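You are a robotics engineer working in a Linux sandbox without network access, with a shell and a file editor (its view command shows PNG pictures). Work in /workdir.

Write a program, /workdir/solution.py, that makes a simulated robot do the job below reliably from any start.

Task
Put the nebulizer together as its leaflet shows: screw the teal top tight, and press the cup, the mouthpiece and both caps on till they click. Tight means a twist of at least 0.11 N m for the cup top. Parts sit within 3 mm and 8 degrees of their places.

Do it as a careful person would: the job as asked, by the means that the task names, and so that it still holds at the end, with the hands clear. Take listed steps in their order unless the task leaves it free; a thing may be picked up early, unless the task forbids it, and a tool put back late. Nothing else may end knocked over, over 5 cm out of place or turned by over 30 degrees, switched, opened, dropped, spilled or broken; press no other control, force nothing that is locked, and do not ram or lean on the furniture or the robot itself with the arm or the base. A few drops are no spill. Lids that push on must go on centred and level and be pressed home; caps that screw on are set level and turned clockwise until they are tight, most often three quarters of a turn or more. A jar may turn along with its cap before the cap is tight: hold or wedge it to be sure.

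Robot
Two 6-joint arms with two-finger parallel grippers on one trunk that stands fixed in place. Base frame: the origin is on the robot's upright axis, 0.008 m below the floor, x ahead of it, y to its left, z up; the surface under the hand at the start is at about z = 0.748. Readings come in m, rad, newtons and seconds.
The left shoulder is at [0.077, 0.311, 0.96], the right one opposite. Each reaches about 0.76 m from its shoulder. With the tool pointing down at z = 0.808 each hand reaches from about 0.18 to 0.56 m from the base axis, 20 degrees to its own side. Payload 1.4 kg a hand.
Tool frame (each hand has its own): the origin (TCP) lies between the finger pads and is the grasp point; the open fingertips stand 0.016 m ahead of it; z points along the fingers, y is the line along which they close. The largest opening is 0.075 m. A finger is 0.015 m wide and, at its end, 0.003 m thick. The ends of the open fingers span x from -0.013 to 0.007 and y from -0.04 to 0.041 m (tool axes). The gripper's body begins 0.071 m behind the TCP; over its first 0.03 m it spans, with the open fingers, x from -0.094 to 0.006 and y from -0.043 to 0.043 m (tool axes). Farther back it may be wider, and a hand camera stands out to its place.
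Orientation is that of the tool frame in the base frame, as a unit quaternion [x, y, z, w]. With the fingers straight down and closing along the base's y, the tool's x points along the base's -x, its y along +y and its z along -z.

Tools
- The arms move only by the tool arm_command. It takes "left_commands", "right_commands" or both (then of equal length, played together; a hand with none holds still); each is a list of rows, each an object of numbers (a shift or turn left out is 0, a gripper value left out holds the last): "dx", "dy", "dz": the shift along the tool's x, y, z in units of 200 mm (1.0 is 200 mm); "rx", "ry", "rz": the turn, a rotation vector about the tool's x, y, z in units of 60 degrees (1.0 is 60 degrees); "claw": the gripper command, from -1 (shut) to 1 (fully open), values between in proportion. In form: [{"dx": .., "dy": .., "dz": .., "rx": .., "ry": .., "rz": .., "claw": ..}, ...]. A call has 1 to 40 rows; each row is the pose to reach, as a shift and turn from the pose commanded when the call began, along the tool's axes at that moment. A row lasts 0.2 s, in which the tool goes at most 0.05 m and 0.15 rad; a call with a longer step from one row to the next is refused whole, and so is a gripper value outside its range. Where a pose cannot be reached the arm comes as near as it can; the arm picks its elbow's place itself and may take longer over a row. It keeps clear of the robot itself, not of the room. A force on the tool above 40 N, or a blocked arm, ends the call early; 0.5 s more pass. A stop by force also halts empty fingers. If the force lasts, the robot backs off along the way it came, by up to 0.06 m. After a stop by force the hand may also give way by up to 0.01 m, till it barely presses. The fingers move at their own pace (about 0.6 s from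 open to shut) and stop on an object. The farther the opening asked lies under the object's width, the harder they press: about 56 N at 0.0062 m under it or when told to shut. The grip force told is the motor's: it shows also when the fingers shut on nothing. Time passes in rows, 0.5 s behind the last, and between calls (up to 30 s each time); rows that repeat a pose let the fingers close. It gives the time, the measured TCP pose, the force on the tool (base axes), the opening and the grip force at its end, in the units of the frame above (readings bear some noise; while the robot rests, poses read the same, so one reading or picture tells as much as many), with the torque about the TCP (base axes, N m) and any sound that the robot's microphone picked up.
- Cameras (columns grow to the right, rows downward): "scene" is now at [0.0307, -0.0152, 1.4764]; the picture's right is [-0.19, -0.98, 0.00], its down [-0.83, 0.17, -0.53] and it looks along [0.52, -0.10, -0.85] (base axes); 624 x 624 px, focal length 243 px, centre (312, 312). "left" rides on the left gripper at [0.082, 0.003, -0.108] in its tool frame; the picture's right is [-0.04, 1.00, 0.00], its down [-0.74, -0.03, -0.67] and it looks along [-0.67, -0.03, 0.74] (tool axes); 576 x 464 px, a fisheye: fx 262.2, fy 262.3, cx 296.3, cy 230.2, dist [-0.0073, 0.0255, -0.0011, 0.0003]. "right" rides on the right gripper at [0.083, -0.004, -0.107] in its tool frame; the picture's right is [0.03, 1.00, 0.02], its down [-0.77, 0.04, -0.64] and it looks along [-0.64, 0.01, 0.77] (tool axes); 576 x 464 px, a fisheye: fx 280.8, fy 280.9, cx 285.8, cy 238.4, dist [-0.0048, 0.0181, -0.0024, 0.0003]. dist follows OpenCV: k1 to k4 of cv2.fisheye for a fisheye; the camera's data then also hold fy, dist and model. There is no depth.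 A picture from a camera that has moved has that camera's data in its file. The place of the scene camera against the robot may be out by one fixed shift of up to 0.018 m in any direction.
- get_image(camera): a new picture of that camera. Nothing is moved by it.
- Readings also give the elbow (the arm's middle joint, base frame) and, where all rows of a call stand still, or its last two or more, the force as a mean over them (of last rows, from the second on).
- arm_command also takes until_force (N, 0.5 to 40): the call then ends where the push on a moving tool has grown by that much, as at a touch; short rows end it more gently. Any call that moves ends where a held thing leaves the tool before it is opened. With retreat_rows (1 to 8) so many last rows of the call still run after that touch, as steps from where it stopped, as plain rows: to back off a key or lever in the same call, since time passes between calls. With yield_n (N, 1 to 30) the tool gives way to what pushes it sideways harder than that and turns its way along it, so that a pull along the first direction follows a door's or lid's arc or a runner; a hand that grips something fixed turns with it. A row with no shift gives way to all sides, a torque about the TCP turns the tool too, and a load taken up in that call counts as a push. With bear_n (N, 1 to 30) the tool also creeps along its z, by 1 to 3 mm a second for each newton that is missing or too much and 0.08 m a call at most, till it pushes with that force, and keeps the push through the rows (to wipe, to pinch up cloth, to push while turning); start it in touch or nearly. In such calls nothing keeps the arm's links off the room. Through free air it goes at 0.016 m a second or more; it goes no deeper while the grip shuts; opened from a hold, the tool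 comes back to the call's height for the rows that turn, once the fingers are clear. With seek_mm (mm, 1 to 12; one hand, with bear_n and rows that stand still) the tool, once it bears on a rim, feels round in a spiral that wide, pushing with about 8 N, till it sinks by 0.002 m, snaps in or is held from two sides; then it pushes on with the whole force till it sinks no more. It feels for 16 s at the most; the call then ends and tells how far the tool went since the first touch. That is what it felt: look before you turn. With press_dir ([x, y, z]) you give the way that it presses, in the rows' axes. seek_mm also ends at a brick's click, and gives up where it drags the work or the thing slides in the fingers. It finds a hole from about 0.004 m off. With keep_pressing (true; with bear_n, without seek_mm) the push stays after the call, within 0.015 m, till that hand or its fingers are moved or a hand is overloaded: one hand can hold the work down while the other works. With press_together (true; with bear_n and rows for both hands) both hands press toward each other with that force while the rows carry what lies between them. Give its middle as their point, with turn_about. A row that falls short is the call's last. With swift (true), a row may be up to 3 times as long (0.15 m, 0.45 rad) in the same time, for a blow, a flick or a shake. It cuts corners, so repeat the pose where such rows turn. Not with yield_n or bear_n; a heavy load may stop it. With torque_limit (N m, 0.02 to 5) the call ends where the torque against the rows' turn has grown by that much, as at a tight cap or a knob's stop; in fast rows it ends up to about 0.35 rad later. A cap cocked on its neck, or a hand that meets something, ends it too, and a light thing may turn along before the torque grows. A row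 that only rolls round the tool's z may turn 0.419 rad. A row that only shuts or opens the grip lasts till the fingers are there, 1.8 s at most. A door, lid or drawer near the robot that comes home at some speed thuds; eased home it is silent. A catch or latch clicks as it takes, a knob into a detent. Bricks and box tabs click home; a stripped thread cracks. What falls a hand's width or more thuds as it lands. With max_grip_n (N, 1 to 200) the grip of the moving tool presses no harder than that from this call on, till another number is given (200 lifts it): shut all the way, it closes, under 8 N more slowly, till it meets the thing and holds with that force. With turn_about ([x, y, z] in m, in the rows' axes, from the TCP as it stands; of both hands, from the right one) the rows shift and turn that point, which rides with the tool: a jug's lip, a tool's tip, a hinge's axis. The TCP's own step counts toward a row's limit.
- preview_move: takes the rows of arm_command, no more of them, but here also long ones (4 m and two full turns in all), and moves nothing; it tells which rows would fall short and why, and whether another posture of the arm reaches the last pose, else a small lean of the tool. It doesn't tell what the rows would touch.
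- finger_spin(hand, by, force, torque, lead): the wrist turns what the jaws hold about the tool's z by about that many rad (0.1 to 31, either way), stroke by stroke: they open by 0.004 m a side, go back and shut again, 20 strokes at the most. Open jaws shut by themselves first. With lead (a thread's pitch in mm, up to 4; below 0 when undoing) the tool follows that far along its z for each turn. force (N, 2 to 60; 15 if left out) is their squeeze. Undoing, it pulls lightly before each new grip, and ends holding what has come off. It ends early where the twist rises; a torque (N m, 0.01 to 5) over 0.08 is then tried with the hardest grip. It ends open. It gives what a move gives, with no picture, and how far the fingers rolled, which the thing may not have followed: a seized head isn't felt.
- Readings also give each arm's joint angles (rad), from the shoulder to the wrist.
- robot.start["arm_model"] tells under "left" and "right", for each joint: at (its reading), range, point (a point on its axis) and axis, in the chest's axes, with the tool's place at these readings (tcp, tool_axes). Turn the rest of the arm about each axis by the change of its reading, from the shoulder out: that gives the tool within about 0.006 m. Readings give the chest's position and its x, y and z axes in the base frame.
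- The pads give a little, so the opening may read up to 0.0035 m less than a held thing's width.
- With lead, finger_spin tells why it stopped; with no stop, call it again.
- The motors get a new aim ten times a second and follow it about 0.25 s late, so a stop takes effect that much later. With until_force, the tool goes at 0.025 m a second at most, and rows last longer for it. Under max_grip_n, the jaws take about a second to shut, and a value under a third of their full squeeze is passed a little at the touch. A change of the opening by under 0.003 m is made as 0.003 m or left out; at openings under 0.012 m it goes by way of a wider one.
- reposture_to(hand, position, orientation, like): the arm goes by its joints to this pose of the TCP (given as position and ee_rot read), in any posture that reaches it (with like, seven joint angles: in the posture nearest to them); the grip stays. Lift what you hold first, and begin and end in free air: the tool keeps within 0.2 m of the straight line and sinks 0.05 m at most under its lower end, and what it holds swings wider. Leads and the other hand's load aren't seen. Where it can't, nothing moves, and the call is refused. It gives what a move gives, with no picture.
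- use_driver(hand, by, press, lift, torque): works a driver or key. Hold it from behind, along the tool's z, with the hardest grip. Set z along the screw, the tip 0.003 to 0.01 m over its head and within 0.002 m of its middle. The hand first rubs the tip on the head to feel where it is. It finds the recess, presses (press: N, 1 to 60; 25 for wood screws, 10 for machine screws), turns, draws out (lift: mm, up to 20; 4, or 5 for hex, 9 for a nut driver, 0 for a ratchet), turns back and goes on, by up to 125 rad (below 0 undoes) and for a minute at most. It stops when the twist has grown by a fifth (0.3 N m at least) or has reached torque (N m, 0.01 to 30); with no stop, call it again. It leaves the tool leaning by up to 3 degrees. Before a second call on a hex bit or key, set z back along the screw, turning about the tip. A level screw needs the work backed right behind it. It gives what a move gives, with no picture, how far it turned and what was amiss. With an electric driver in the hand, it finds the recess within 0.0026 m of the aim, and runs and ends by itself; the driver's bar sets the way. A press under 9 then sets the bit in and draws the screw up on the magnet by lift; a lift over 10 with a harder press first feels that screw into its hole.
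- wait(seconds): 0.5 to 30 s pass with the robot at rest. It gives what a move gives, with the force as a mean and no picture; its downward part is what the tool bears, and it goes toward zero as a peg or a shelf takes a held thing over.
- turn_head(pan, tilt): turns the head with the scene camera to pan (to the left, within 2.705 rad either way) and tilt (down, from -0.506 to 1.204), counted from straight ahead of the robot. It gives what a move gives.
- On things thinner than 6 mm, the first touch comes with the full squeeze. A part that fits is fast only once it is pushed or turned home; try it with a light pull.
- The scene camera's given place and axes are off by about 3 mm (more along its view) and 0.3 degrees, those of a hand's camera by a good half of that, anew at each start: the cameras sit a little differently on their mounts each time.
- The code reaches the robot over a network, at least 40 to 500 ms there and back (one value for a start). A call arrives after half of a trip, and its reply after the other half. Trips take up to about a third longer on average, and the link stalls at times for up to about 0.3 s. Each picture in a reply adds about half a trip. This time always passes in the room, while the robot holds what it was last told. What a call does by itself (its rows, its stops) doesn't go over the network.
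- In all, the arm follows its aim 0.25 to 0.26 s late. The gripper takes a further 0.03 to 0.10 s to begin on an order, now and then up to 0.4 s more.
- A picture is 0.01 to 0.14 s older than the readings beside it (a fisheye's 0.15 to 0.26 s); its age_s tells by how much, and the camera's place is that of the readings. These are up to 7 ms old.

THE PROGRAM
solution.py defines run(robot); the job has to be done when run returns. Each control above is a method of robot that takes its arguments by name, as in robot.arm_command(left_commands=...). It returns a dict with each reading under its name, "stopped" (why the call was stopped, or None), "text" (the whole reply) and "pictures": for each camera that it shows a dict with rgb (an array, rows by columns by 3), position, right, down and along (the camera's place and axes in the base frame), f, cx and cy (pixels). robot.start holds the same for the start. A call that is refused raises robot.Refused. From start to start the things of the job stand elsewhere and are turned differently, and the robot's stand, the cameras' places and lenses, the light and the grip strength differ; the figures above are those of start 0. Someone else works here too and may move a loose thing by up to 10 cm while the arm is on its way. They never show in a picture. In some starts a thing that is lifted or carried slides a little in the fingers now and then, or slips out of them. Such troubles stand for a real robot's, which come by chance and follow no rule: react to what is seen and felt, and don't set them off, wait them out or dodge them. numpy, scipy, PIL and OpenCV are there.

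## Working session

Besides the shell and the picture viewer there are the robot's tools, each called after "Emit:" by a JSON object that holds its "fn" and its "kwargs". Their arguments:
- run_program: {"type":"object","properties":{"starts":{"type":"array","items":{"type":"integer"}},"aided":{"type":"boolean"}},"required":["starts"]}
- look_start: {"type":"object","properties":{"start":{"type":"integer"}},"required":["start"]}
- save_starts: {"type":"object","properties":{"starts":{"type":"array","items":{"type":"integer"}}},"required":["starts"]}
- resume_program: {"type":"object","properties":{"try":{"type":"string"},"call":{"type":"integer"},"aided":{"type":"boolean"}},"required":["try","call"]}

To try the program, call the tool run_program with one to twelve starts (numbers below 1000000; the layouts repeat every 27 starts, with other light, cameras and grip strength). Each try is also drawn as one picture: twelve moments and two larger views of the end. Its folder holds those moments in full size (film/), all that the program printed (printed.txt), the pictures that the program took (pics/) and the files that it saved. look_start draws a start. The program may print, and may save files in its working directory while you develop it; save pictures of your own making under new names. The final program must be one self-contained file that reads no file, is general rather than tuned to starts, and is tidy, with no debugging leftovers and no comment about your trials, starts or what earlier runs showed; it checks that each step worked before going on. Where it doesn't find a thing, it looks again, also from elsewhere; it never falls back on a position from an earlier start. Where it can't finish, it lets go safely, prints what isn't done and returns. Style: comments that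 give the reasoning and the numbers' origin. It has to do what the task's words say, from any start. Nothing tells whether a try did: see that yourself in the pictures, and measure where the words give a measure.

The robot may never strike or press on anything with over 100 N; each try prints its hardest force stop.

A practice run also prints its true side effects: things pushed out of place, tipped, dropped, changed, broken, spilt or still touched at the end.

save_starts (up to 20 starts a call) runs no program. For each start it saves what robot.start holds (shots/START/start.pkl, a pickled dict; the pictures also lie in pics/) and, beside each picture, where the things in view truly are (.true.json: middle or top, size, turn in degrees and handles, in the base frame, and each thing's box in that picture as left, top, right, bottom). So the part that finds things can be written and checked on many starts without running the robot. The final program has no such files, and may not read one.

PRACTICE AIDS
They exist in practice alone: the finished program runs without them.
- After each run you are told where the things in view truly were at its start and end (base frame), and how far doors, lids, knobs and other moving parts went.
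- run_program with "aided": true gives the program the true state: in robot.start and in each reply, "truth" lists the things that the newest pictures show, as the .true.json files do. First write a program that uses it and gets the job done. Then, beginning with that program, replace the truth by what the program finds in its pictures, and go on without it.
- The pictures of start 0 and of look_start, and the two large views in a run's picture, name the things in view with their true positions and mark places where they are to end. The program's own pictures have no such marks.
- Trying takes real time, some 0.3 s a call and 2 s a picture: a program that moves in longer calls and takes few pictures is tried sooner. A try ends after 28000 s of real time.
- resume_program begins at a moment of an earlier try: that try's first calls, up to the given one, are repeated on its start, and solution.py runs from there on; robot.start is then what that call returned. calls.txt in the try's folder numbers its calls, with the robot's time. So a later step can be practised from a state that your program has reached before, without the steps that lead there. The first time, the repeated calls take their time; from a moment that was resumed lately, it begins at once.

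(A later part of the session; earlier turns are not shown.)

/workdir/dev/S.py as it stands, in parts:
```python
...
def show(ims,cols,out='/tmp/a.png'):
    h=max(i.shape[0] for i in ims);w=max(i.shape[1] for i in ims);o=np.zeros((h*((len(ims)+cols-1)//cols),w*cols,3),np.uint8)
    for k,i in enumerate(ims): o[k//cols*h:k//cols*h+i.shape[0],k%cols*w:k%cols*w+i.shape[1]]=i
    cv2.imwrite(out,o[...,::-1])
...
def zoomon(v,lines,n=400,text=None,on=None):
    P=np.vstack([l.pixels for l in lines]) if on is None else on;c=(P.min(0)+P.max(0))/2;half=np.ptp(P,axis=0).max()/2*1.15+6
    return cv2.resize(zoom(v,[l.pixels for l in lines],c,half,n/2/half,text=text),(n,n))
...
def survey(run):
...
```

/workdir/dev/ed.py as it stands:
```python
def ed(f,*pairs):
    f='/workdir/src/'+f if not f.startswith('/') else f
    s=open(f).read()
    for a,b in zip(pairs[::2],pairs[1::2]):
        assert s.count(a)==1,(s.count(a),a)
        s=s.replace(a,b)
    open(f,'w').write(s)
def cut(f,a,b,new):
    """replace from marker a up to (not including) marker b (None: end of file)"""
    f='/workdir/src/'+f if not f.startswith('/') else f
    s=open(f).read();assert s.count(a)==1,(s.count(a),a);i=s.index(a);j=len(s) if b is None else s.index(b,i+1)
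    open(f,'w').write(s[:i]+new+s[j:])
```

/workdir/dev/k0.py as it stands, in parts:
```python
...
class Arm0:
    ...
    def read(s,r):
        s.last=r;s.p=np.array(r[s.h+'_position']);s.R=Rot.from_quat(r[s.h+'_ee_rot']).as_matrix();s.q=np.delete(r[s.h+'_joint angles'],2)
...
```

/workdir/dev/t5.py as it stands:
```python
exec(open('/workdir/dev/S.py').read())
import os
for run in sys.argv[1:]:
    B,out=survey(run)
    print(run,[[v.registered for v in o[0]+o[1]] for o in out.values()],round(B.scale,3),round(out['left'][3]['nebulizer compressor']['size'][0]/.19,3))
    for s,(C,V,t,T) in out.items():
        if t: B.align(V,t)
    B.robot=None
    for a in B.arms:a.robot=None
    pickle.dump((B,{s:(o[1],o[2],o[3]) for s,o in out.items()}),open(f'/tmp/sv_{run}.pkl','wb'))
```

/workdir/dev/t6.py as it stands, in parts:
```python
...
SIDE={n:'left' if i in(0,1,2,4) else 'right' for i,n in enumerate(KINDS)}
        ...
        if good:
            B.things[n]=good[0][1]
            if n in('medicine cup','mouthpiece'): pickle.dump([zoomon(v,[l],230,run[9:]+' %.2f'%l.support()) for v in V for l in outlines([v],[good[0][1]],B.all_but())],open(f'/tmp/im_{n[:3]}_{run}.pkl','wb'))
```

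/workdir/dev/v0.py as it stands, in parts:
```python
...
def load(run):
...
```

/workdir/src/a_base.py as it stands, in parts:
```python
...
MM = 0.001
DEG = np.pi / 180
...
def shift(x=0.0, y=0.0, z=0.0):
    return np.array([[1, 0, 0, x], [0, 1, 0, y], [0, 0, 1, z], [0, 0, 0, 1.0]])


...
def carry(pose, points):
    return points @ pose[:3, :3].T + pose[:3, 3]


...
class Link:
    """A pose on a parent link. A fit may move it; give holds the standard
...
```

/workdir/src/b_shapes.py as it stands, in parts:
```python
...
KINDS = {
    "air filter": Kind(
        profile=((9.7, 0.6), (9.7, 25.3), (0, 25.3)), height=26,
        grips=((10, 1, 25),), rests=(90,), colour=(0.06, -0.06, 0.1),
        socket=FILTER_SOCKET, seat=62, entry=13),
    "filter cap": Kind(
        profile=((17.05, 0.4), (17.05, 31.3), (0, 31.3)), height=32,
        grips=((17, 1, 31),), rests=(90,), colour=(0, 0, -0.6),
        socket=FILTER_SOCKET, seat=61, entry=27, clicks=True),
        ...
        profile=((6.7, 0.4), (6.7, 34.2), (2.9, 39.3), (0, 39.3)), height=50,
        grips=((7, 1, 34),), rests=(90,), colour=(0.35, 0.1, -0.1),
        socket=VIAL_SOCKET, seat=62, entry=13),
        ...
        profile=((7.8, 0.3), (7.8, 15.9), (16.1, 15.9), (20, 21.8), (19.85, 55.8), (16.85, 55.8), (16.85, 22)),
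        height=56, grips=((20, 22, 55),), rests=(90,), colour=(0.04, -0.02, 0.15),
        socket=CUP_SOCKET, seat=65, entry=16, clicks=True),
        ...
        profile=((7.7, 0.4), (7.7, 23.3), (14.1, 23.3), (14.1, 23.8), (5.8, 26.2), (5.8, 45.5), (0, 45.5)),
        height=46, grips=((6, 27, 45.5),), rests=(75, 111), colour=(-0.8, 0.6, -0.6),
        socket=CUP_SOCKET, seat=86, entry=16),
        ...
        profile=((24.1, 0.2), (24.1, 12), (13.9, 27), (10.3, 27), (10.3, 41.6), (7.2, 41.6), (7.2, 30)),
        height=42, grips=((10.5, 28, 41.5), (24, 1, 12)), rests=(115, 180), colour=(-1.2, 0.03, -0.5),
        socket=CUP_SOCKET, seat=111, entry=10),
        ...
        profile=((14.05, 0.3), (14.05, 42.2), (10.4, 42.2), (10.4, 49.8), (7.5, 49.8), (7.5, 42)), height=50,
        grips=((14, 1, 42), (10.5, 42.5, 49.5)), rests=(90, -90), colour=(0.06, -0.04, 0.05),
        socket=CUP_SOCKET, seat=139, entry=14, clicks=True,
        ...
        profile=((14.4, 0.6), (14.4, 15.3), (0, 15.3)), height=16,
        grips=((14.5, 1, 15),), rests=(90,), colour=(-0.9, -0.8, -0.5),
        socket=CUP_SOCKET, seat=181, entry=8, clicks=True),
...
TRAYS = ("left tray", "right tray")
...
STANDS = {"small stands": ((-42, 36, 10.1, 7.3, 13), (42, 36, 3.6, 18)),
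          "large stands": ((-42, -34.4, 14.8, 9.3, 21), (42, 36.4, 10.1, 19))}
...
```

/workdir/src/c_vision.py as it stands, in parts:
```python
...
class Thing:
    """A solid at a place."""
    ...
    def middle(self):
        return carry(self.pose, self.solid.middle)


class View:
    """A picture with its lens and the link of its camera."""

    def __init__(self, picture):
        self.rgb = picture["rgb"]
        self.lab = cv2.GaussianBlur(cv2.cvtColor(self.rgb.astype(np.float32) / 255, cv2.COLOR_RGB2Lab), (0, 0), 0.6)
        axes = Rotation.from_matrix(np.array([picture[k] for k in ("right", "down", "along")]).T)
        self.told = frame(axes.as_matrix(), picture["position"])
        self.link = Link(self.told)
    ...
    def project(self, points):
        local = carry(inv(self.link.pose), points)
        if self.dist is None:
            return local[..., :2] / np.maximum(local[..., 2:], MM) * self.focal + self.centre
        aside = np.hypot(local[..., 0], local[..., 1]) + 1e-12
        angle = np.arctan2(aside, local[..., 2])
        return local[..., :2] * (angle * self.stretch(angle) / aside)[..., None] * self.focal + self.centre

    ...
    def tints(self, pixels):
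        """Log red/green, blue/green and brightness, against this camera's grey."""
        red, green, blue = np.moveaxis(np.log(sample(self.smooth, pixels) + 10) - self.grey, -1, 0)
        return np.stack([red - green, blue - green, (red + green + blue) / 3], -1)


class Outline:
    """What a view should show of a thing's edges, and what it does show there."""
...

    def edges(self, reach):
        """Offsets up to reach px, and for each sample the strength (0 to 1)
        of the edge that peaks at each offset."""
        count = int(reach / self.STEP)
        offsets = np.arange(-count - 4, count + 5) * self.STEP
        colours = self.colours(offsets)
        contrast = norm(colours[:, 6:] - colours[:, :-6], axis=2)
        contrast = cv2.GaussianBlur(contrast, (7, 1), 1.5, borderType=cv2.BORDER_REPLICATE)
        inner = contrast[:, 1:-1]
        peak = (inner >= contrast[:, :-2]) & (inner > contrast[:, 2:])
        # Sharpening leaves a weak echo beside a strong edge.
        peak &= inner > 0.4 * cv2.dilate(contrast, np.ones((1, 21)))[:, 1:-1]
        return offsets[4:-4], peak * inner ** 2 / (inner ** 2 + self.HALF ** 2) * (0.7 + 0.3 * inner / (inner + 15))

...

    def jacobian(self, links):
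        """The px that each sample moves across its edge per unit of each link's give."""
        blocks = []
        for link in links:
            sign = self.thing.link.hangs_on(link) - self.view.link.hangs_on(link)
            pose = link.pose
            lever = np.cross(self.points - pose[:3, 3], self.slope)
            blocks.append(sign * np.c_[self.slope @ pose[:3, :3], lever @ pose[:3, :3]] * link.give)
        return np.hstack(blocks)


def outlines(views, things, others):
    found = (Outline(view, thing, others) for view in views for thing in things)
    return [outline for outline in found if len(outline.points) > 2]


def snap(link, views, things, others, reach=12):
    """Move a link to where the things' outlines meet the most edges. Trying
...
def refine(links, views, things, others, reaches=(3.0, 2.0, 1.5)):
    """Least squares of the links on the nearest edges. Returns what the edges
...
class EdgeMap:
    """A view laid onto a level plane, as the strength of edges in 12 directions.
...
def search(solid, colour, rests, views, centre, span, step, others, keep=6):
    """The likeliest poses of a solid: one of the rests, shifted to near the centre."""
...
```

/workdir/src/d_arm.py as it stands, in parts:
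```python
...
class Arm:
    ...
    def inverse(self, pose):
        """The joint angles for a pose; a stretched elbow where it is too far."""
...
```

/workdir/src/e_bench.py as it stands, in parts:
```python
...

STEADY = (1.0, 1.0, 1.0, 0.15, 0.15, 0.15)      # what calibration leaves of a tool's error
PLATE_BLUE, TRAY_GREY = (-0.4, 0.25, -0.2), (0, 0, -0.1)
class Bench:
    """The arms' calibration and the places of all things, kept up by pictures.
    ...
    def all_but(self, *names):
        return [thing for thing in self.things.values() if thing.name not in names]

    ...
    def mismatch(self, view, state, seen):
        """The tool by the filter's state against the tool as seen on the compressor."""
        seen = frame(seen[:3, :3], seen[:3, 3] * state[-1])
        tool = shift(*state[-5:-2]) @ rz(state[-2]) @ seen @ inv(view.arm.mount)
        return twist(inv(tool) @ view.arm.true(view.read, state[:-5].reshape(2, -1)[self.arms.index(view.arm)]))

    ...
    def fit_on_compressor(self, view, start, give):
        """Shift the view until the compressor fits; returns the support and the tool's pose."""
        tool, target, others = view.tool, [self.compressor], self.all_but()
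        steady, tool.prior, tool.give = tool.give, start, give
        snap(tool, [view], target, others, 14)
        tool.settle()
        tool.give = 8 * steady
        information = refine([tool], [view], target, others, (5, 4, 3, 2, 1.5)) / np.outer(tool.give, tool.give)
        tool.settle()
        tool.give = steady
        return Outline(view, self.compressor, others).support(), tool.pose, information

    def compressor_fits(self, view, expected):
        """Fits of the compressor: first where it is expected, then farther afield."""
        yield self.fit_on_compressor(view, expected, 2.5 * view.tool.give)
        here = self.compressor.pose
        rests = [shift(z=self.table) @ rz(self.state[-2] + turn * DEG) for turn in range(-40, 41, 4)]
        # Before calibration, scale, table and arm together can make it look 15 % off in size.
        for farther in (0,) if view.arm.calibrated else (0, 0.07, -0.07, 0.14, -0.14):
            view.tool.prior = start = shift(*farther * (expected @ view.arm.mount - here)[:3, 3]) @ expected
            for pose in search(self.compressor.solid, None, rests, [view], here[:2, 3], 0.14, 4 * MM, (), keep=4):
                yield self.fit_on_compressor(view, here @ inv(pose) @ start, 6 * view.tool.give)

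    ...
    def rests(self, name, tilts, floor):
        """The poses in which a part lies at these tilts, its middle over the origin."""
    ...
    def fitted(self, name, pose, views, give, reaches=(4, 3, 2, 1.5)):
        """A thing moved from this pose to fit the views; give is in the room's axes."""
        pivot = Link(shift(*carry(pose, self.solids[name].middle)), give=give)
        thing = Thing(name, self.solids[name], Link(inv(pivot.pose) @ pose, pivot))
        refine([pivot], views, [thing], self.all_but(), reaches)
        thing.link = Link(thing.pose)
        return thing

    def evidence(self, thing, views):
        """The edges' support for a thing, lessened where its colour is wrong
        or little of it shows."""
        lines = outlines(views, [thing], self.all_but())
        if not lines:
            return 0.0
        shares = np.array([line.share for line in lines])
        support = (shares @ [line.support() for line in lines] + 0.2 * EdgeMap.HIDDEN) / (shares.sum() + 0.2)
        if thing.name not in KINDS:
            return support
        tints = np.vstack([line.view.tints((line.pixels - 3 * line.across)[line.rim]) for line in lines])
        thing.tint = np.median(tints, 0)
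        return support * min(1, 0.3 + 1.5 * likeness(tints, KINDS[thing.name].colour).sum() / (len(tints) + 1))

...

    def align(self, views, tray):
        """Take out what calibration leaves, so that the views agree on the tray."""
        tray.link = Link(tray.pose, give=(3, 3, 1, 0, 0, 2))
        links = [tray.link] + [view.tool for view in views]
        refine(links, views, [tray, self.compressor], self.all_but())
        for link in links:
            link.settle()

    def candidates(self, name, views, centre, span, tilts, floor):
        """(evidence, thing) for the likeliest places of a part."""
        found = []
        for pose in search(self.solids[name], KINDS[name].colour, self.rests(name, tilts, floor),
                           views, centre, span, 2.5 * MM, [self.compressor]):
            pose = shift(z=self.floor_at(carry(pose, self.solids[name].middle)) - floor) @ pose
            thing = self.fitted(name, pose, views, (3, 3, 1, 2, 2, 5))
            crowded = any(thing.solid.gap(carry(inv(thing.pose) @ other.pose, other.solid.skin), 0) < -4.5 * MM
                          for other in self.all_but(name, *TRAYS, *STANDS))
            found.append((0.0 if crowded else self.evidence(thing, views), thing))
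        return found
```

View /tmp/a.png

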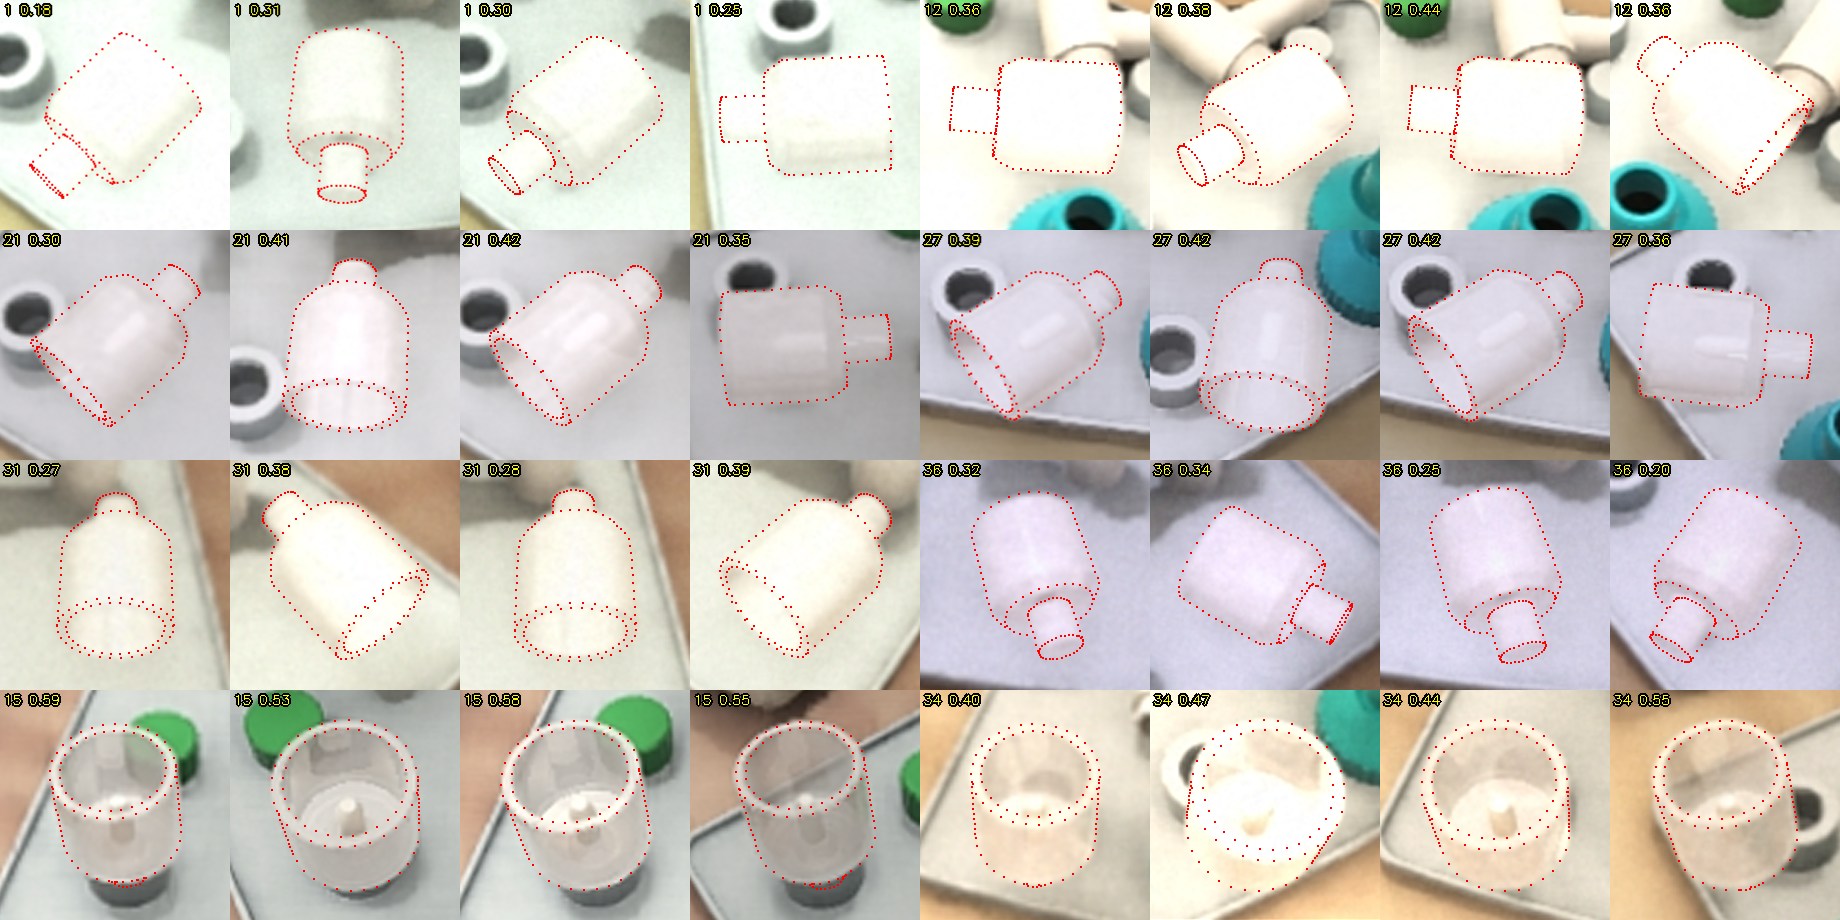

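```bash
cd /workdir && cat > /tmp/p.py <<'EOF'
exec(open('/workdir/dev/ed.py').read())
ed('c_vision.py','''    def jacobian(self, links):''','''    def salience(self):
        """By how much the outline has more edges than lines 4 and 7 px beside it.
        Print and clutter have edges everywhere, and score about nothing."""
        offsets, strength = self.edges(9, self.HALF / 2)
        on, *beside = (self.weight @ (strength * np.exp(-(offsets - at) ** 2 / 2)).max(1) for at in (0, -7, -4, 4, 7))
        return (on - np.mean(beside)) / (self.weight.sum() + 2)

    def jacobian(self, links):''','def edges(self, reach):','def edges(self, reach, half=HALF):','(inner ** 2 + self.HALF ** 2)','(inner ** 2 + half ** 2)')
ed('e_bench.py','''        support = (shares @ [line.support() for line in lines] + 0.2 * EdgeMap.HIDDEN) / (shares.sum() + 0.2)
        if thing.name not in KINDS:
            return support
''','''        if thing.name not in KINDS:
            return shares @ [line.support() for line in lines] / (shares.sum() + 0.1)
        support = shares @ [line.salience() for line in lines] / (shares.sum() + 0.2)
''')
ed('b_shapes.py','colour=(0.06, -0.06, 0.1)','colour=(0.03, -0.05, 0)','colour=(0, 0, -0.6)','colour=(0.02, -0.01, -0.45)','colour=(0.35, 0.1, -0.1)','colour=(0.3, 0.04, -0.3)','colour=(0.04, -0.02, 0.15)','colour=(0.03, -0.01, 0.05)','colour=(-0.8, 0.6, -0.6)','colour=(-0.55, 0.45, -0.6)','colour=(-1.2, 0.03, -0.5)','colour=(-0.85, 0.03, -0.7)','colour=(0.06, -0.04, 0.05)','colour=(0.04, -0.04, -0.05)','colour=(-0.9, -0.8, -0.5)','colour=(-0.58, -0.48, -0.55)')
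EOF
python /tmp/p.py; (python dev/t6.py 009_start1 010_start{27,31,32,34,36} >/tmp/o1 & python dev/t6.py 010_start{12,21,44,8,15} >/tmp/o2; wait); sort /tmp/o1 /tmp/o2 | sed 's/\[[^]]*\]//g' | awk '{k=$1" "$2; if($1=="mouthpiece")k=$1; if(k!=p){printf "\n%s: ",k;p=k}; sub(/^.*start/,""); gsub(/ +/," "); sub(/tilt /,"t"); sub(/ [0-9.]*s$/,""); printf "%s | ",$0}'
cat > /tmp/v.py <<'EOF'
exec(open('/workdir/dev/S.py').read())
ims=[]
for r,s in (('010_start12','right'),('010_start8','left')):
    B,out=pickle.load(open(f'/tmp/sv_{r}.pkl','rb'));V,t,T=out[s]
    ims+=[zoomon(v,[Outline(v,t)],460) for v in V]
show(ims,4)
EOF
python /tmp/v.py
```

```text
air filter: 1 t0 good 0.47 bad 0.18 205 89 | 12 t0 good 0.41 bad 0.16 280 90 | 15 t0 good 0.38 bad 0.14 12 89 | 21 t0 good 0.44 bad 0.2 210 90 | 27 t0 good 0.42 bad 0.16 87 91 | 31 t0 good 0.39 bad 0.17 9 91 | 32 t0 good 0.36 bad 0.13 111 90 | 34 t0 good 0.47 bad 0.19 14 90 | 36 t0 good 0.4 bad 0.11 74 90 | 44 t0 good 0.39 bad 0.22 92 0 | 8 t0 good 0.16 bad 0.08 24 89 | 
cup top: 1 t0 good 0.31 bad 0.14 7 116 | 12 t0 good 0.34 bad 0.11 11 115 | 15 t0 good 0.45 bad 0.15 16 116 | 21 t0 good 0.36 bad 0.17 19 117 | 27 t0 good 0.41 bad 0.13 10 113 | 31 t0 good 0.35 bad 0.16 14 115 | 32 t0 good 0.38 bad 0.12 16 117 | 34 t0 good 0.39 bad 0.1 12 115 | 36 t0 good 0.36 bad 0.15 16 116 | 44 t0 good 0.39 bad 0.17 14 115 | 8 t0 good 0.36 bad 0.14 23 115 | 
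filter cap: 1 t0 good 0.44 bad 0.21 3 92 | 12 t0 good 0.41 bad 0.16 6 89 | 15 t0 good 0.42 bad 0.22 11 90 | 21 t0 good 0.42 bad 0.16 11 90 | 27 t0 good 0.43 bad 0.19 4 91 | 31 t0 good 0.42 bad 0.16 4 90 | 32 t0 good 0.39 bad 0.23 10 88 | 34 t0 good 0.45 bad 0.23 15 89 | 36 t0 good 0.39 bad 0.15 4 88 | 44 t0 good 0.37 bad 0.2 12 89 | 8 t0 good 0.14 bad 0.13 18 91 | 
medicine cup: 1 t90 good 0.24 bad 0.21 190 93 | 12 t91 good 0.32 bad 0.2 28 91 | 15 t0 good 0.38 bad 0.14 238 88 | 21 t90 good 0.36 bad 0.12 52 97 | 27 t83 good 0.35 bad 0.08 32 93 | 31 t90 good 0.29 bad 0.07 110 93 | 32 t0 good 0.37 bad 0.2 196 93 | 34 t4 good 0.29 bad 0.23 260 90 | 36 t90 good 0.25 bad 0.17 185 90 | 44 t4 good 0.39 bad 0.11 211 92 | 8 t0 good 0.35 bad 0.09 20 87 | 
mist baffle: 1 t0 good 0.56 bad 0.14 18 76 | 12 t0 good 0.46 bad 0.15 3 78 | 15 t0 good 0.46 bad 0.16 19 77 | 21 t0 good 0.51 bad 0.18 7 76 | 27 t0 good 0.46 bad 0.17 15 78 | 31 t0 good 0.52 bad 0.17 11 77 | 32 t0 good 0.43 bad 0.14 22 76 | 34 t0 good 0.56 bad 0.19 8 110 | 36 t0 good 0.57 bad 0.13 7 110 | 44 t0 good 0.47 bad 0.14 23 77 | 8 t0 good 0.3 bad 0.15 22 110 | 
mouthpiece: 1 t2 good 0.24 bad 0.18 48 2 | 12 t90 good NONE bad 0.09 132 1 | 15 t2 good 0.33 bad 0.23 53 2 | 21 t2 good 0.33 bad 0.26 25 2 | 27 t2 good 0.34 bad 0.25 40 2 | 31 t2 good 0.34 bad 0.22 47 2 | 32 t90 good 0.42 bad 0.08 151 1 | 34 t90 good 0.43 bad 0.35 47 91 | 36 t2 good 0.25 bad 0.17 45 1 | 44 t2 good 0.32 bad 0.25 51 2 | 8 t2 good 0.34 bad 0.25 32 2 | 
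saline vial: 1 t0 good 0.42 bad 0.19 12 91 | 12 t0 good 0.41 bad 0.1 226 1 | 15 t0 good 0.34 bad 0.12 141 90 | 21 t0 good 0.4 bad 0.09 231 0 | 27 t0 good 0.38 bad 0.14 17 90 | 31 t0 good 0.44 bad 0.21 5 89 | 32 t0 good 0.32 bad 0.14 11 90 | 34 t0 good 0.28 bad 0.08 190 1 | 36 t0 good 0.45 bad 0.22 3 90 | 44 t0 good 0.28 bad 0.13 243 1 | 8 t0 good 0.16 bad 0.06 106 0 | 
valve cap: 1 t0 good 0.61 bad 0.35 11 91 | 12 t0 good 0.58 bad 0.34 22 91 | 15 t0 good 0.5 bad 0.27 11 91 | 21 t0 good 0.61 bad 0.34 20 91 | 27 t0 good 0.62 bad 0.35 2 92 | 31 t0 good 0.61 bad 0.32 13 88 | 32 t0 good 0.55 bad 0.28 19 91 | 34 t0 good 0.61 bad 0.36 8 91 | 36 t0 good 0.57 bad 0.35 10 91 | 44 t0 good 0.61 bad 0.37 13 91 | 8 t0 good 0.47 bad 0.25 12 88 | 
```

View /tmp/a.png

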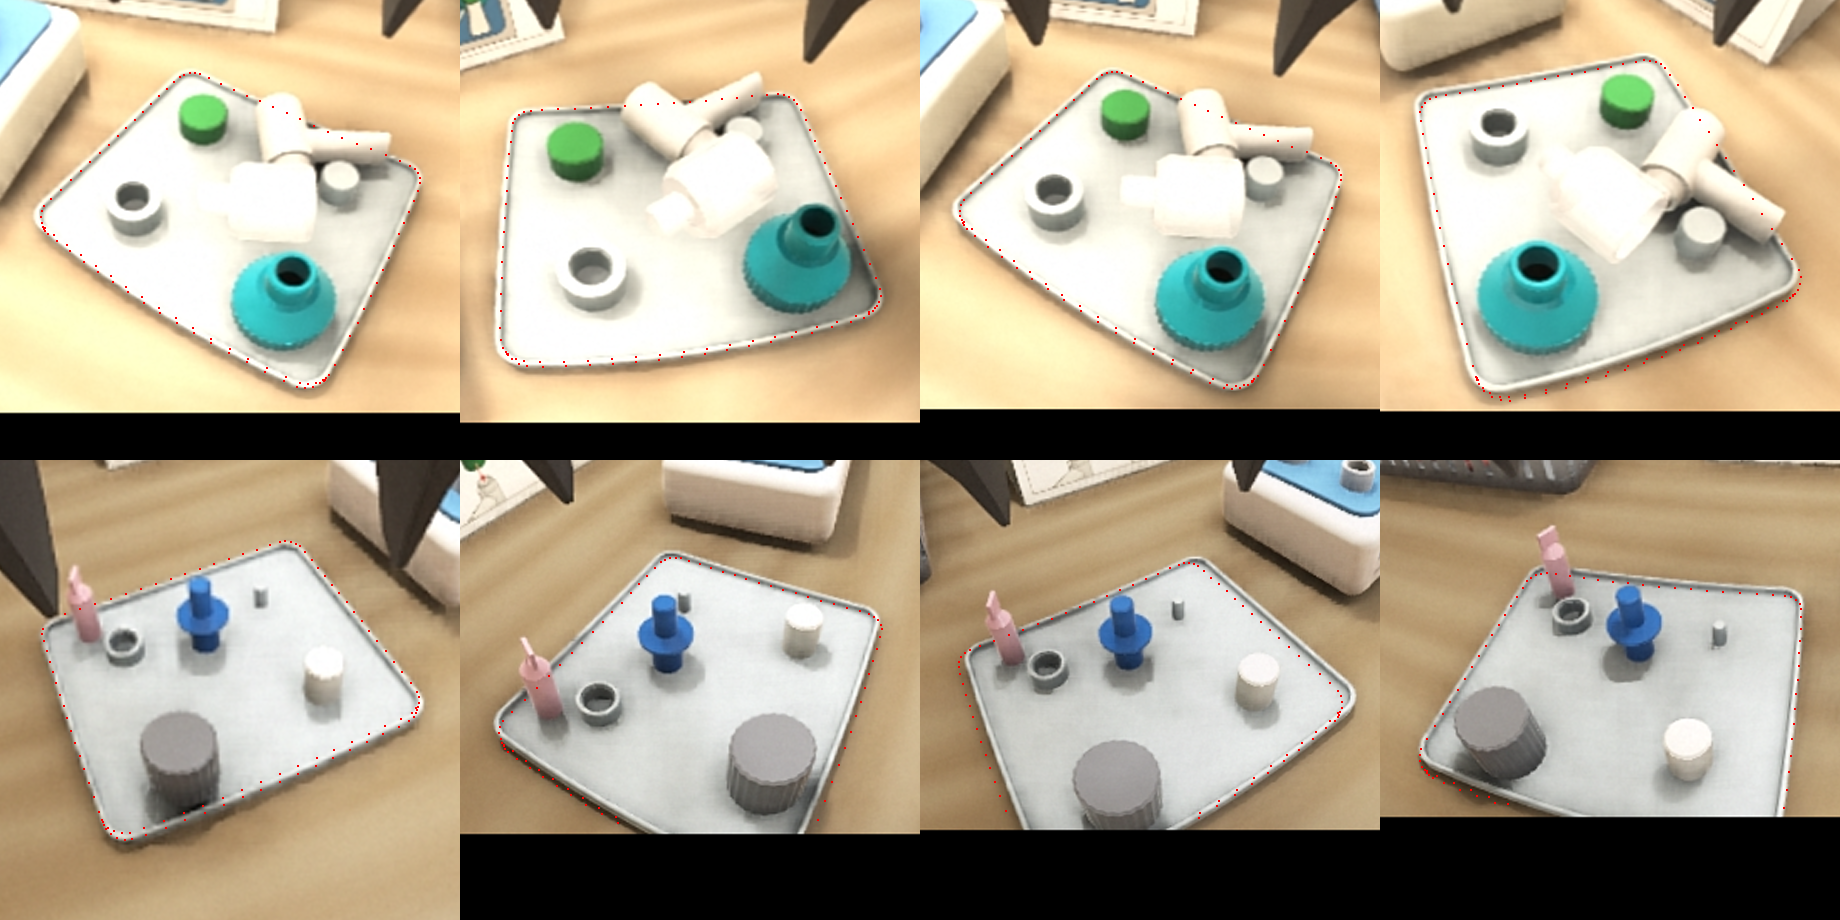

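```bash
cd /workdir && cat > /tmp/v.py <<'EOF'
exec(open('/workdir/dev/S.py').read())
B,out=pickle.load(open(f'/tmp/sv_010_start12.pkl','rb'));V,t,T=out['right']
c=np.array(T['mouthpiece']['centre'])+[-.016,-.004,.005];print(c,B.table)
n='mouthpiece'
for p in search(B.solids[n],None,B.rests(n,(90,-90),B.table+.004),V,c,.03,.0025,[]):
    x=B.fitted(n,p,V,(3,3,2,3,3,5));print(round(B.evidence(x,V),2),x.tint,(x.middle-c)*1e3,[v.tints(v.project(x.middle[None]))[0] for v in V])
print([np.exp(v.grey) for v in V])
# residuals of registration
old=Bench.linearise
def f(s,view,state,seen):
    r=old(s,view,state,seen);view.miss=getattr(view,'miss',[])+[r[0]/np.repeat([MM,DEG],3)];view.seen=seen;return r
Bench.linearise=f
B,out=survey('010_start8')
for s,o in out.items():
    for v in o[0]+o[1]: print(s,v.miss[0],v.miss[-1],B.mismatch(v,B.state,v.seen)/np.repeat([MM,DEG],3),v.arm.inverse(v.read))
for a in B.arms: print((a.errors/a.ERRORS).reshape(5,6))
print([o[3]['nebulizer compressor'] for o in out.values()],B.state[-5:]*[1e3,1e3,1e3,57.3,1])
EOF
python /tmp/v.py
```

```text
[ 0.52 -0.36  0.76] 0.7369164743438138
0.19 [ 0.01 -0.03 -0.01] [ 3.87  0.27 -0.69] [array([-0.01,  0.03,  0.02], dtype=float32), array([ 0.  , -0.01, -0.03], dtype=float32), array([-0.01,  0.01,  0.02], dtype=float32), array([-0.01,  0.02,  0.03], dtype=float32)]
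0.24 [-0.   -0.01  0.01] [-0.48 -1.54 -1.17] [array([-0.01,  0.03,  0.03], dtype=float32), array([-0.01,  0.01,  0.02], dtype=float32), array([ 0.  , -0.01,  0.01], dtype=float32), array([-0.01,  0.01,  0.02], dtype=float32)]
0.12 [ 0.01 -0.02 -0.21] [-5.65 -9.39 -1.94] [array([ 0.03, -0.03, -0.04], dtype=float32), array([ 0.03, -0.03, -0.04], dtype=float32), array([ 0.05, -0.04, -0.12], dtype=float32), array([ 0.05, -0.04, -0.1 ], dtype=float32)]
0.11 [ 0.   -0.02 -0.11] [-7.18 -5.92 -2.96] [array([ 0.05, -0.04, -0.15], dtype=float32), array([ 0.05, -0.04, -0.11], dtype=float32), array([ 0.06, -0.04, -0.24], dtype=float32), array([ 0.05, -0.05, -0.2 ], dtype=float32)]
0.06 [ 0.01 -0.02 -0.19] [-13.14 -29.74  -0.55] [array([ 0.06, -0.05, -0.38], dtype=float32), array([ 0.06, -0.05, -0.39], dtype=float32), array([ 0.06, -0.05, -0.46], dtype=float32), array([ 0.05, -0.05, -0.46], dtype=float32)]
0.09 [ 0.   -0.01 -0.23] [-12.96  -4.2   -0.05] [array([ 0.06, -0.05, -0.37], dtype=float32), array([ 0.06, -0.05, -0.36], dtype=float32), array([ 0.06, -0.05, -0.46], dtype=float32), array([ 0.05, -0.05, -0.48], dtype=float32)]
[array([261.12, 258.41, 243.81], dtype=float32), array([261.12, 258.41, 243.81], dtype=float32), array([261.12, 258.41, 243.81], dtype=float32), array([261.12, 258.41, 243.81], dtype=float32)]
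left [-22.79 -16.32  -7.14  -1.62  -7.18   0.17] [ 0.16 -0.05  0.11 -0.03 -0.07  0.02] [ 2.84 -3.15 -0.48  0.05  0.25 -0.12] [ 0.77  0.73  0.96  0.84  1.57 -0.  ]
left [ 3.55 10.25  0.42  0.2   0.23  0.21] [-0.37  0.78 -0.56  0.06  0.05  0.06] [ 0.21  2.04  0.33  0.05 -0.07  0.02] [ 0.54  0.89  1.04  0.53  0.97 -0.61]
left [-4.47  3.22  1.73  0.39 -0.81 -0.52] [-0.63  0.96  0.81  0.11 -0.17 -0.05] [-0.29  2.83  0.79  0.06 -0.05 -0.18] [0.95 1.05 0.6  0.83 2.12 0.6 ]
left [ -0.84  -4.17 -10.56  -0.18   0.09  -0.32] [-0.4  -3.15 -3.86 -0.13  0.28 -0.26] [-1.07 -4.36 -5.12 -0.15  0.35 -0.39] [0.77 0.41 1.8  0.08 1.58 0.01]
left [ 0.76 -1.3   1.14 -0.63  0.37  0.09] [ 0.56 -1.5  -0.27 -0.46  0.07 -0.  ] [ 4.09 -1.68 -1.75 -0.16  0.38 -0.1 ] [0.48 0.48 1.34 0.97 1.57 0.01]
left [-3.05  6.32 -0.76 -0.75 -0.1  -0.06] [-1.78  3.13 -0.29 -0.38  0.04  0.03] [-0.44  4.24 -1.2  -0.33 -0.   -0.02] [ 0.34  0.88  0.86  0.99  1.17 -0.75]
left [ 0.2  -5.31 -0.77 -0.16  0.07  0.25] [ 0.22 -3.34 -0.54 -0.13  0.05  0.19] [ 1.77 -3.48 -1.75 -0.07  0.14  0.16] [ 0.48  0.71  1.21  0.65  1.55 -0.08]
left [-2.95  0.23  3.53 -0.1  -0.93  0.19] [-1.04 -0.27  2.15 -0.12 -0.69  0.13] [-0.38  0.77  1.69 -0.13 -0.69  0.15] [0.62 0.88 0.82 0.95 1.95 0.73]
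right [-16.55   3.42  33.28   0.35   3.21  -3.07] [-0.85  0.15  0.13  0.05  0.19  0.02] [ 1.45 -1.48  0.77 -0.48 -0.36 -0.19] [0.26 0.03 1.98 0.52 1.58 0.01]
right [-7.89  0.95 -2.13  0.99  0.23 -0.17] [-1.04  0.71 -0.32  0.29  0.14 -0.  ] [-0.77  0.05  0.03  0.09  0.1   0.  ] [0.48 0.38 1.78 0.49 2.07 0.72]
right [ 0.44  0.16 -1.89  0.11 -0.03  0.34] [ 0.03  0.12 -0.42  0.04  0.03  0.08] [ 0.19 -0.41 -0.03  0.05 -0.06  0.03] [ 0.16  0.66  1.27  1.    1.38 -0.68]
right [-2.84  1.64  2.29  0.3   0.44  0.06] [-1.41  1.34  0.62  0.24  0.32  0.08] [-1.54  0.74  0.37  0.08  0.41  0.08] [ 0.29 -0.13  2.42  0.04  1.63 -0.  ]
right [ 3.86  0.68  0.19  0.11 -0.1   0.16] [ 2.1   0.53  0.05  0.11 -0.19  0.17] [ 1.55 -0.37  0.56  0.05 -0.16  0.18] [-0.19  0.26  1.51  1.08  1.62  0.01]
right [ 2.25  1.3  -1.29  0.21 -0.47 -0.14] [ 1.19  0.78 -0.77  0.17 -0.39 -0.05] [ 1.04  1.   -0.46  0.15 -0.38 -0.12] [-0.08  0.43  1.57  0.95  1.85  0.75]
right [ 0.69 -0.06 -1.42  0.13 -0.03  0.18] [ 0.57  0.02 -1.18  0.12 -0.01  0.15] [ 0.34 -0.22 -1.05  0.12 -0.02  0.15] [-0.16  0.34  1.73  0.79  1.62  0.01]
right [ 0.27  2.23 -1.58  0.16  0.19  0.1 ] [ 0.17  1.65 -1.48  0.18  0.18  0.12] [ 0.17  1.65 -1.48  0.18  0.18  0.12] [-0.27  0.38  1.65  0.91  1.36 -0.76]
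[[-2.47  1.   -1.24  3.23 -0.83 -0.13]
 [ 0.   -0.72  0.3  -0.77 -0.19  0.  ]
 [-0.94 -0.13 -0.92 -0.28 -0.59  0.03]
 [ 1.43  1.18 -0.14 -1.14 -0.16  0.8 ]
 [-0.87  0.72 -0.61  1.   -0.93 -0.06]]
[[ 1.25 -0.68  0.28 -1.45 -0.97  0.69]
 [ 0.   -0.42 -0.2  -0.1  -0.14  0.  ]
 [ 0.24  0.8   0.21 -0.07 -0.29  0.5 ]
 [-1.43 -1.18  0.19  0.03 -0.33  0.42]
 [-0.25 -0.15 -1.17 -0.16  0.18  0.08]]
[{'name': 'nebulizer compressor', 'centre': [0.56, -0.17, 0.785], 'size': [0.192, 0.131, 0.082], 'yaw': -94.0, 'tilt': 0, 'foot_top_z': [0.744, 0.826]}, {'name': 'nebulizer compressor', 'centre': [0.56, -0.17, 0.785], 'size': [0.192, 0.131, 0.082], 'yaw': -94.0, 'tilt': 0, 'foot_top_z': [0.744, 0.826]}] [ 565.76 -156.14  743.29  -92.24    1.02]
```

```bash
cd /workdir && cat > /tmp/p.py <<'EOF'
exec(open('/workdir/dev/ed.py').read())
ed('e_bench.py','STEADY = (1.0, 1.0, 1.0, 0.15, 0.15, 0.15)','STEADY = (1.5, 1.5, 1.5, 0.2, 0.2, 0.2)','2.5 * view.tool.give','2 * view.tool.give','6 * view.tool.give','4 * view.tool.give','8 * steady','6 * steady',
'(shares.sum() + 0.2)','(shares.sum() + 0.1 * len(views))',
'views, centre, span, 2.5 * MM, [self.compressor]):','views, centre, span, 2.5 * MM, self.all_but(name, *STANDS), keep=10):',
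'''        tray.link = Link(tray.pose, give=(3, 3, 1, 0, 0, 2))
        links = [tray.link] + [view.tool for view in views]
        refine(links, views, [tray, self.compressor], self.all_but())
''','''        tray.link = Link(tray.pose, give=(3, 3, 0.5, 0, 0, 2))
        links = [tray.link] + [view.tool for view in views]
        for targets in ([self.compressor], [self.compressor, tray]):
            for view in views:
                snap(view.tool, [view], targets, self.all_but())
            snap(tray.link, views, [tray], self.all_but())
        refine(links, views, [tray, self.compressor], self.all_but())
''')
EOF
python /tmp/p.py; cat > dev/det.sh <<'EOF'
cd /workdir
A="009_start1 010_start27 010_start31 010_start32 010_start34 010_start36";B="010_start12 010_start21 010_start44 010_start8 010_start15"
[ -n "$1" ] && (python dev/t5.py $A & python dev/t5.py $B; wait) | sed 's/True/T/g'
(python dev/t6.py $A >/tmp/o1 & python dev/t6.py $B >/tmp/o2; wait); sort /tmp/o1 /tmp/o2 | sed 's/\[[^]]*\]//g' | awk '{k=$1" "$2; if($1=="mouthpiece")k=$1; if(k!=p){printf "\n%s: ",k;p=k}; sub(/^.*start/,""); printf "%s:%s/%s ",$1,$5,$7}'
EOF
bash dev/det.sh 1
```

```text
010_start12 [[T, T, T, T, T, T, T, T], [T, T, T, T, T, T, T, T]] 1.078 1.079
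010_start21 [[T, T, T, T, T, T, T, T], [T, T, T, T, T, T, T, T]] 0.941 0.942
010_start44 [[T, T, T, T, T, T, T, T], [T, T, T, T, T, T, T, T]] 1.072 1.074
010_start8 [[T, T, T, T, T, T, T, T], [T, T, T, T, T, T, T, T]] 1.018 1.011
010_start15 [[T, T, T, T, T, T, T, T], [T, T, T, T, T, T, T, T]] 1.031 1.026
009_start1 [[T, T, T, T, T, T, T, T], [T, T, T, T, T, T, T, T]] 0.953 0.953
010_start27 [[T, T, T, T, T, T, T, T], [T, T, T, T, T, T, T, T]] 0.946 0.942
010_start31 [[T, T, T, T, T, T, T, T], [T, T, T, T, T, T, T, T]] 0.969 0.963
010_start32 [[T, T, T, T, T, T, T, T], [T, T, T, T, T, T, T, T]] 0.961 0.963
010_start34 [[T, T, T, T, T, T, T, T], [T, T, T, T, T, T, T, T]] 0.983 0.979
010_start36 [[T, T, T, T, T, T, T, T], [T, T, T, T, T, T, T, T]] 0.992 0.989

air filter: 1:0.46/0.18 12:0.3/0.2 15:0.39/0.19 21:0.45/0.21 27:0.44/0.16 31:0.04/0.18 32:0.32/0.19 34:0.36/0.14 36:0.41/0.09 44:0.46/0.21 8:0.19/0.13 
cup top: 1:0.3/0.13 12:0.36/0.09 15:0.39/0.16 21:0.4/0.14 27:0.38/0.1 31:0.35/0.16 32:0.37/0.12 34:0.37/0.1 36:0.35/0.14 44:0.42/0.16 8:0.34/0.12 
filter cap: 1:0.45/0.2 12:0.27/0.16 15:0.4/0.23 21:0.44/0.16 27:0.44/0.19 31:0.25/0.2 32:0.32/0.21 34:0.35/0.12 36:0.39/0.14 44:0.48/0.22 8:0.24/0.14 
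medicine cup: 1:0.23/0.16 12:0.35/0.12 15:0.37/0.13 21:0.33/0.07 27:0.33/0.08 31:0.28/0.12 32:0.36/0.16 34:0.28/0.22 36:0.28/0.16 44:0.38/0.1 8:0.32/0.08 
mist baffle: 1:0.56/0.13 12:0.34/0.19 15:0.46/0.2 21:0.53/0.17 27:0.49/0.15 31:0.24/0.17 32:0.37/0.15 34:0.47/0.18 36:0.54/0.14 44:0.57/0.17 8:0.31/0.14 
mouthpiece: 1:0.28/0.19 12:0.29/0.14 15:0.3/0.22 21:0.31/0.23 27:0.33/0.25 31:0.32/0.23 32:0.38/0.14 34:0.39/0.32 36:0.27/0.21 44:0.35/0.25 8:0.33/0.24 
saline vial: 1:0.42/0.23 12:0.27/0.12 15:0.34/0.11 21:0.37/0.25 27:0.41/0.14 31:0.19/0.2 32:0.3/0.18 34:0.15/0.12 36:0.43/0.19 44:0.34/0.13 8:0.33/0.07 
valve cap: 1:0.6/0.35 12:0.6/0.33 15:0.47/0.25 21:0.59/0.31 27:0.59/0.32 31:0.6/0.3 32:0.52/0.28 34:0.58/0.32 36:0.59/0.31 44:0.6/0.34 8:0.44/0.23 
```

```bash
cd /workdir && cat > /tmp/p.py <<'EOF'
exec(open('/workdir/dev/ed.py').read())
cut('e_bench.py','    def align(self, views, tray):','    def candidates(','''    def align(self, views, things):
        """Take out what calibration leaves, so that the views agree on these things."""
        pivots = [thing.hinge((3, 3, 1, 0.2, 0.2, 3) if thing.name in TRAYS else (3, 3, 1, 2, 2, 5)) for thing in things]
        parts = [thing for thing in things if thing.name not in TRAYS]
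        for view in views:
            # A tray's rim is four close edges: too easy to snap to the wrong one.
            snap(view.tool, [view], parts + [self.compressor], self.all_but(), 8)
        refine(pivots + [view.tool for view in views], views, things + [self.compressor], self.all_but())
        for thing in things:
            thing.fix()

''')
ed('e_bench.py','''        pivot = Link(shift(*carry(pose, self.solids[name].middle)), give=give)
        thing = Thing(name, self.solids[name], Link(inv(pivot.pose) @ pose, pivot))
        refine([pivot], views, [thing], self.all_but(), reaches)
        thing.link = Link(thing.pose)
        return thing
''','''        thing = Thing(name, self.solids[name], Link(pose))
        refine([thing.hinge(give)], views, [thing], self.all_but(), reaches)
        thing.fix()
        return thing
''','''A thing moved from this pose to fit the views; give is in the room's axes.''','A thing moved from this pose to fit the views.')
ed('c_vision.py','''        return carry(self.pose, self.solid.middle)
''','''        return carry(self.pose, self.solid.middle)

    def hinge(self, give):
        """Let fits move it about its middle, with this give in the room's axes."""
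        pivot = Link(shift(*self.middle), give=give)
        self.link = Link(inv(pivot.pose) @ self.pose, pivot)
        return pivot

    def fix(self):
        self.link = Link(self.pose)
''')
ed('/workdir/dev/t5.py','B.align(V,t)','B.align(V,[t])')
ed('/workdir/dev/t6.py','B.things[n]=good[0][1]','B.things[n]=good[0][1];B.align(V,[t]+[x for x in B.things.values() if SIDE.get(x.name)==SIDE[n]])')
EOF
python /tmp/p.py; bash dev/det.sh 1 | tail -8
```

```text
air filter: 1:0.47/0.18 12:0.46/0.18 15:0.43/0.17 21:0.45/0.21 27:0.44/0.15 31:0.08/0.17 32:0.44/0.17 34:0.47/0.2 36:0.43/0.1 44:0.46/0.22 8:0.42/0.21 
cup top: 1:0.28/0.11 12:0.39/0.1 15:0.38/0.16 21:0.35/0.17 27:0.38/0.11 31:0.36/0.16 32:0.37/0.12 34:0.35/0.09 36:0.35/0.16 44:0.39/0.16 8:0.33/0.13 
filter cap: 1:0.45/0.19 12:0.45/0.2 15:0.49/0.26 21:0.43/0.17 27:0.45/0.19 31:0.26/0.2 32:0.42/0.21 34:0.44/0.22 36:0.41/0.13 44:0.47/0.21 8:0.43/0.15 
medicine cup: 1:0.24/0.18 12:0.35/0.12 15:0.36/0.14 21:0.34/0.08 27:0.33/0.11 31:0.28/0.08 32:0.37/0.17 34:0.15/0.22 36:0.29/0.17 44:0.38/0.13 8:0.34/0.08 
mist baffle: 1:0.55/0.13 12:0.34/0.18 15:0.22/0.1 21:0.54/0.18 27:0.49/0.15 31:0.4/0.17 32:0.23/0.12 34:0.3/0.11 36:0.56/0.15 44:0.55/0.15 8:0.12/0.15 
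mouthpiece: 1:0.29/0.21 12:0.29/0.15 15:0.33/0.25 21:0.34/0.24 27:0.34/0.25 31:0.33/0.23 32:0.41/0.14 34:0.41/0.33 36:0.26/0.23 44:0.35/0.26 8:0.34/0.24 
saline vial: 1:0.44/0.24 12:0.43/0.1 15:0.39/0.12 21:0.4/0.26 27:0.41/0.14 31:0.22/0.2 32:0.39/0.19 34:0.21/0.11 36:0.45/0.19 44:0.32/0.12 8:0.41/0.11 
valve cap: 1:0.6/0.34 12:0.61/0.32 15:0.49/0.25 21:0.6/0.33 27:0.6/0.33 31:0.6/0.31 32:0.53/0.27 34:0.58/0.34 36:0.59/0.33 44:0.6/0.35 8:0.45/0.24 
```

```bash
cd /workdir && cat >> dev/t6.py <<'EOF'
    if len(sys.argv)<=3:
        for s,(V,t,T) in out.items():
            for v in V: print(s,v.tool.moved*STEADY)
            res+=[zoomon(v,outlines([v],[x for x in B.things.values() if x is t or x is B.compressor or SIDE.get(x.name)==s],B.all_but()),480) for v in V]
        show(res,4)
EOF
python dev/t6.py 010_start31 | tail -8
```

```text
left [ 3.35 -7.19 -3.68  0.51  0.13  0.79]
left [ 1.11 -3.67  0.51  0.32  0.02  0.57]
left [ 4.49 -6.69 -3.29  0.42  0.22  0.54]
left [ 5.48 -0.15 -0.81  0.09  0.07  0.32]
right [-0.51  0.68 -1.59 -0.1  -0.11  0.09]
right [-0.87 -0.55 -0.33 -0.01  0.02  0.23]
right [ 0.1   0.42 -0.24  0.02  0.03  0.06]
right [-0.43 -0.67 -1.08 -0.01 -0.05  0.01]
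```

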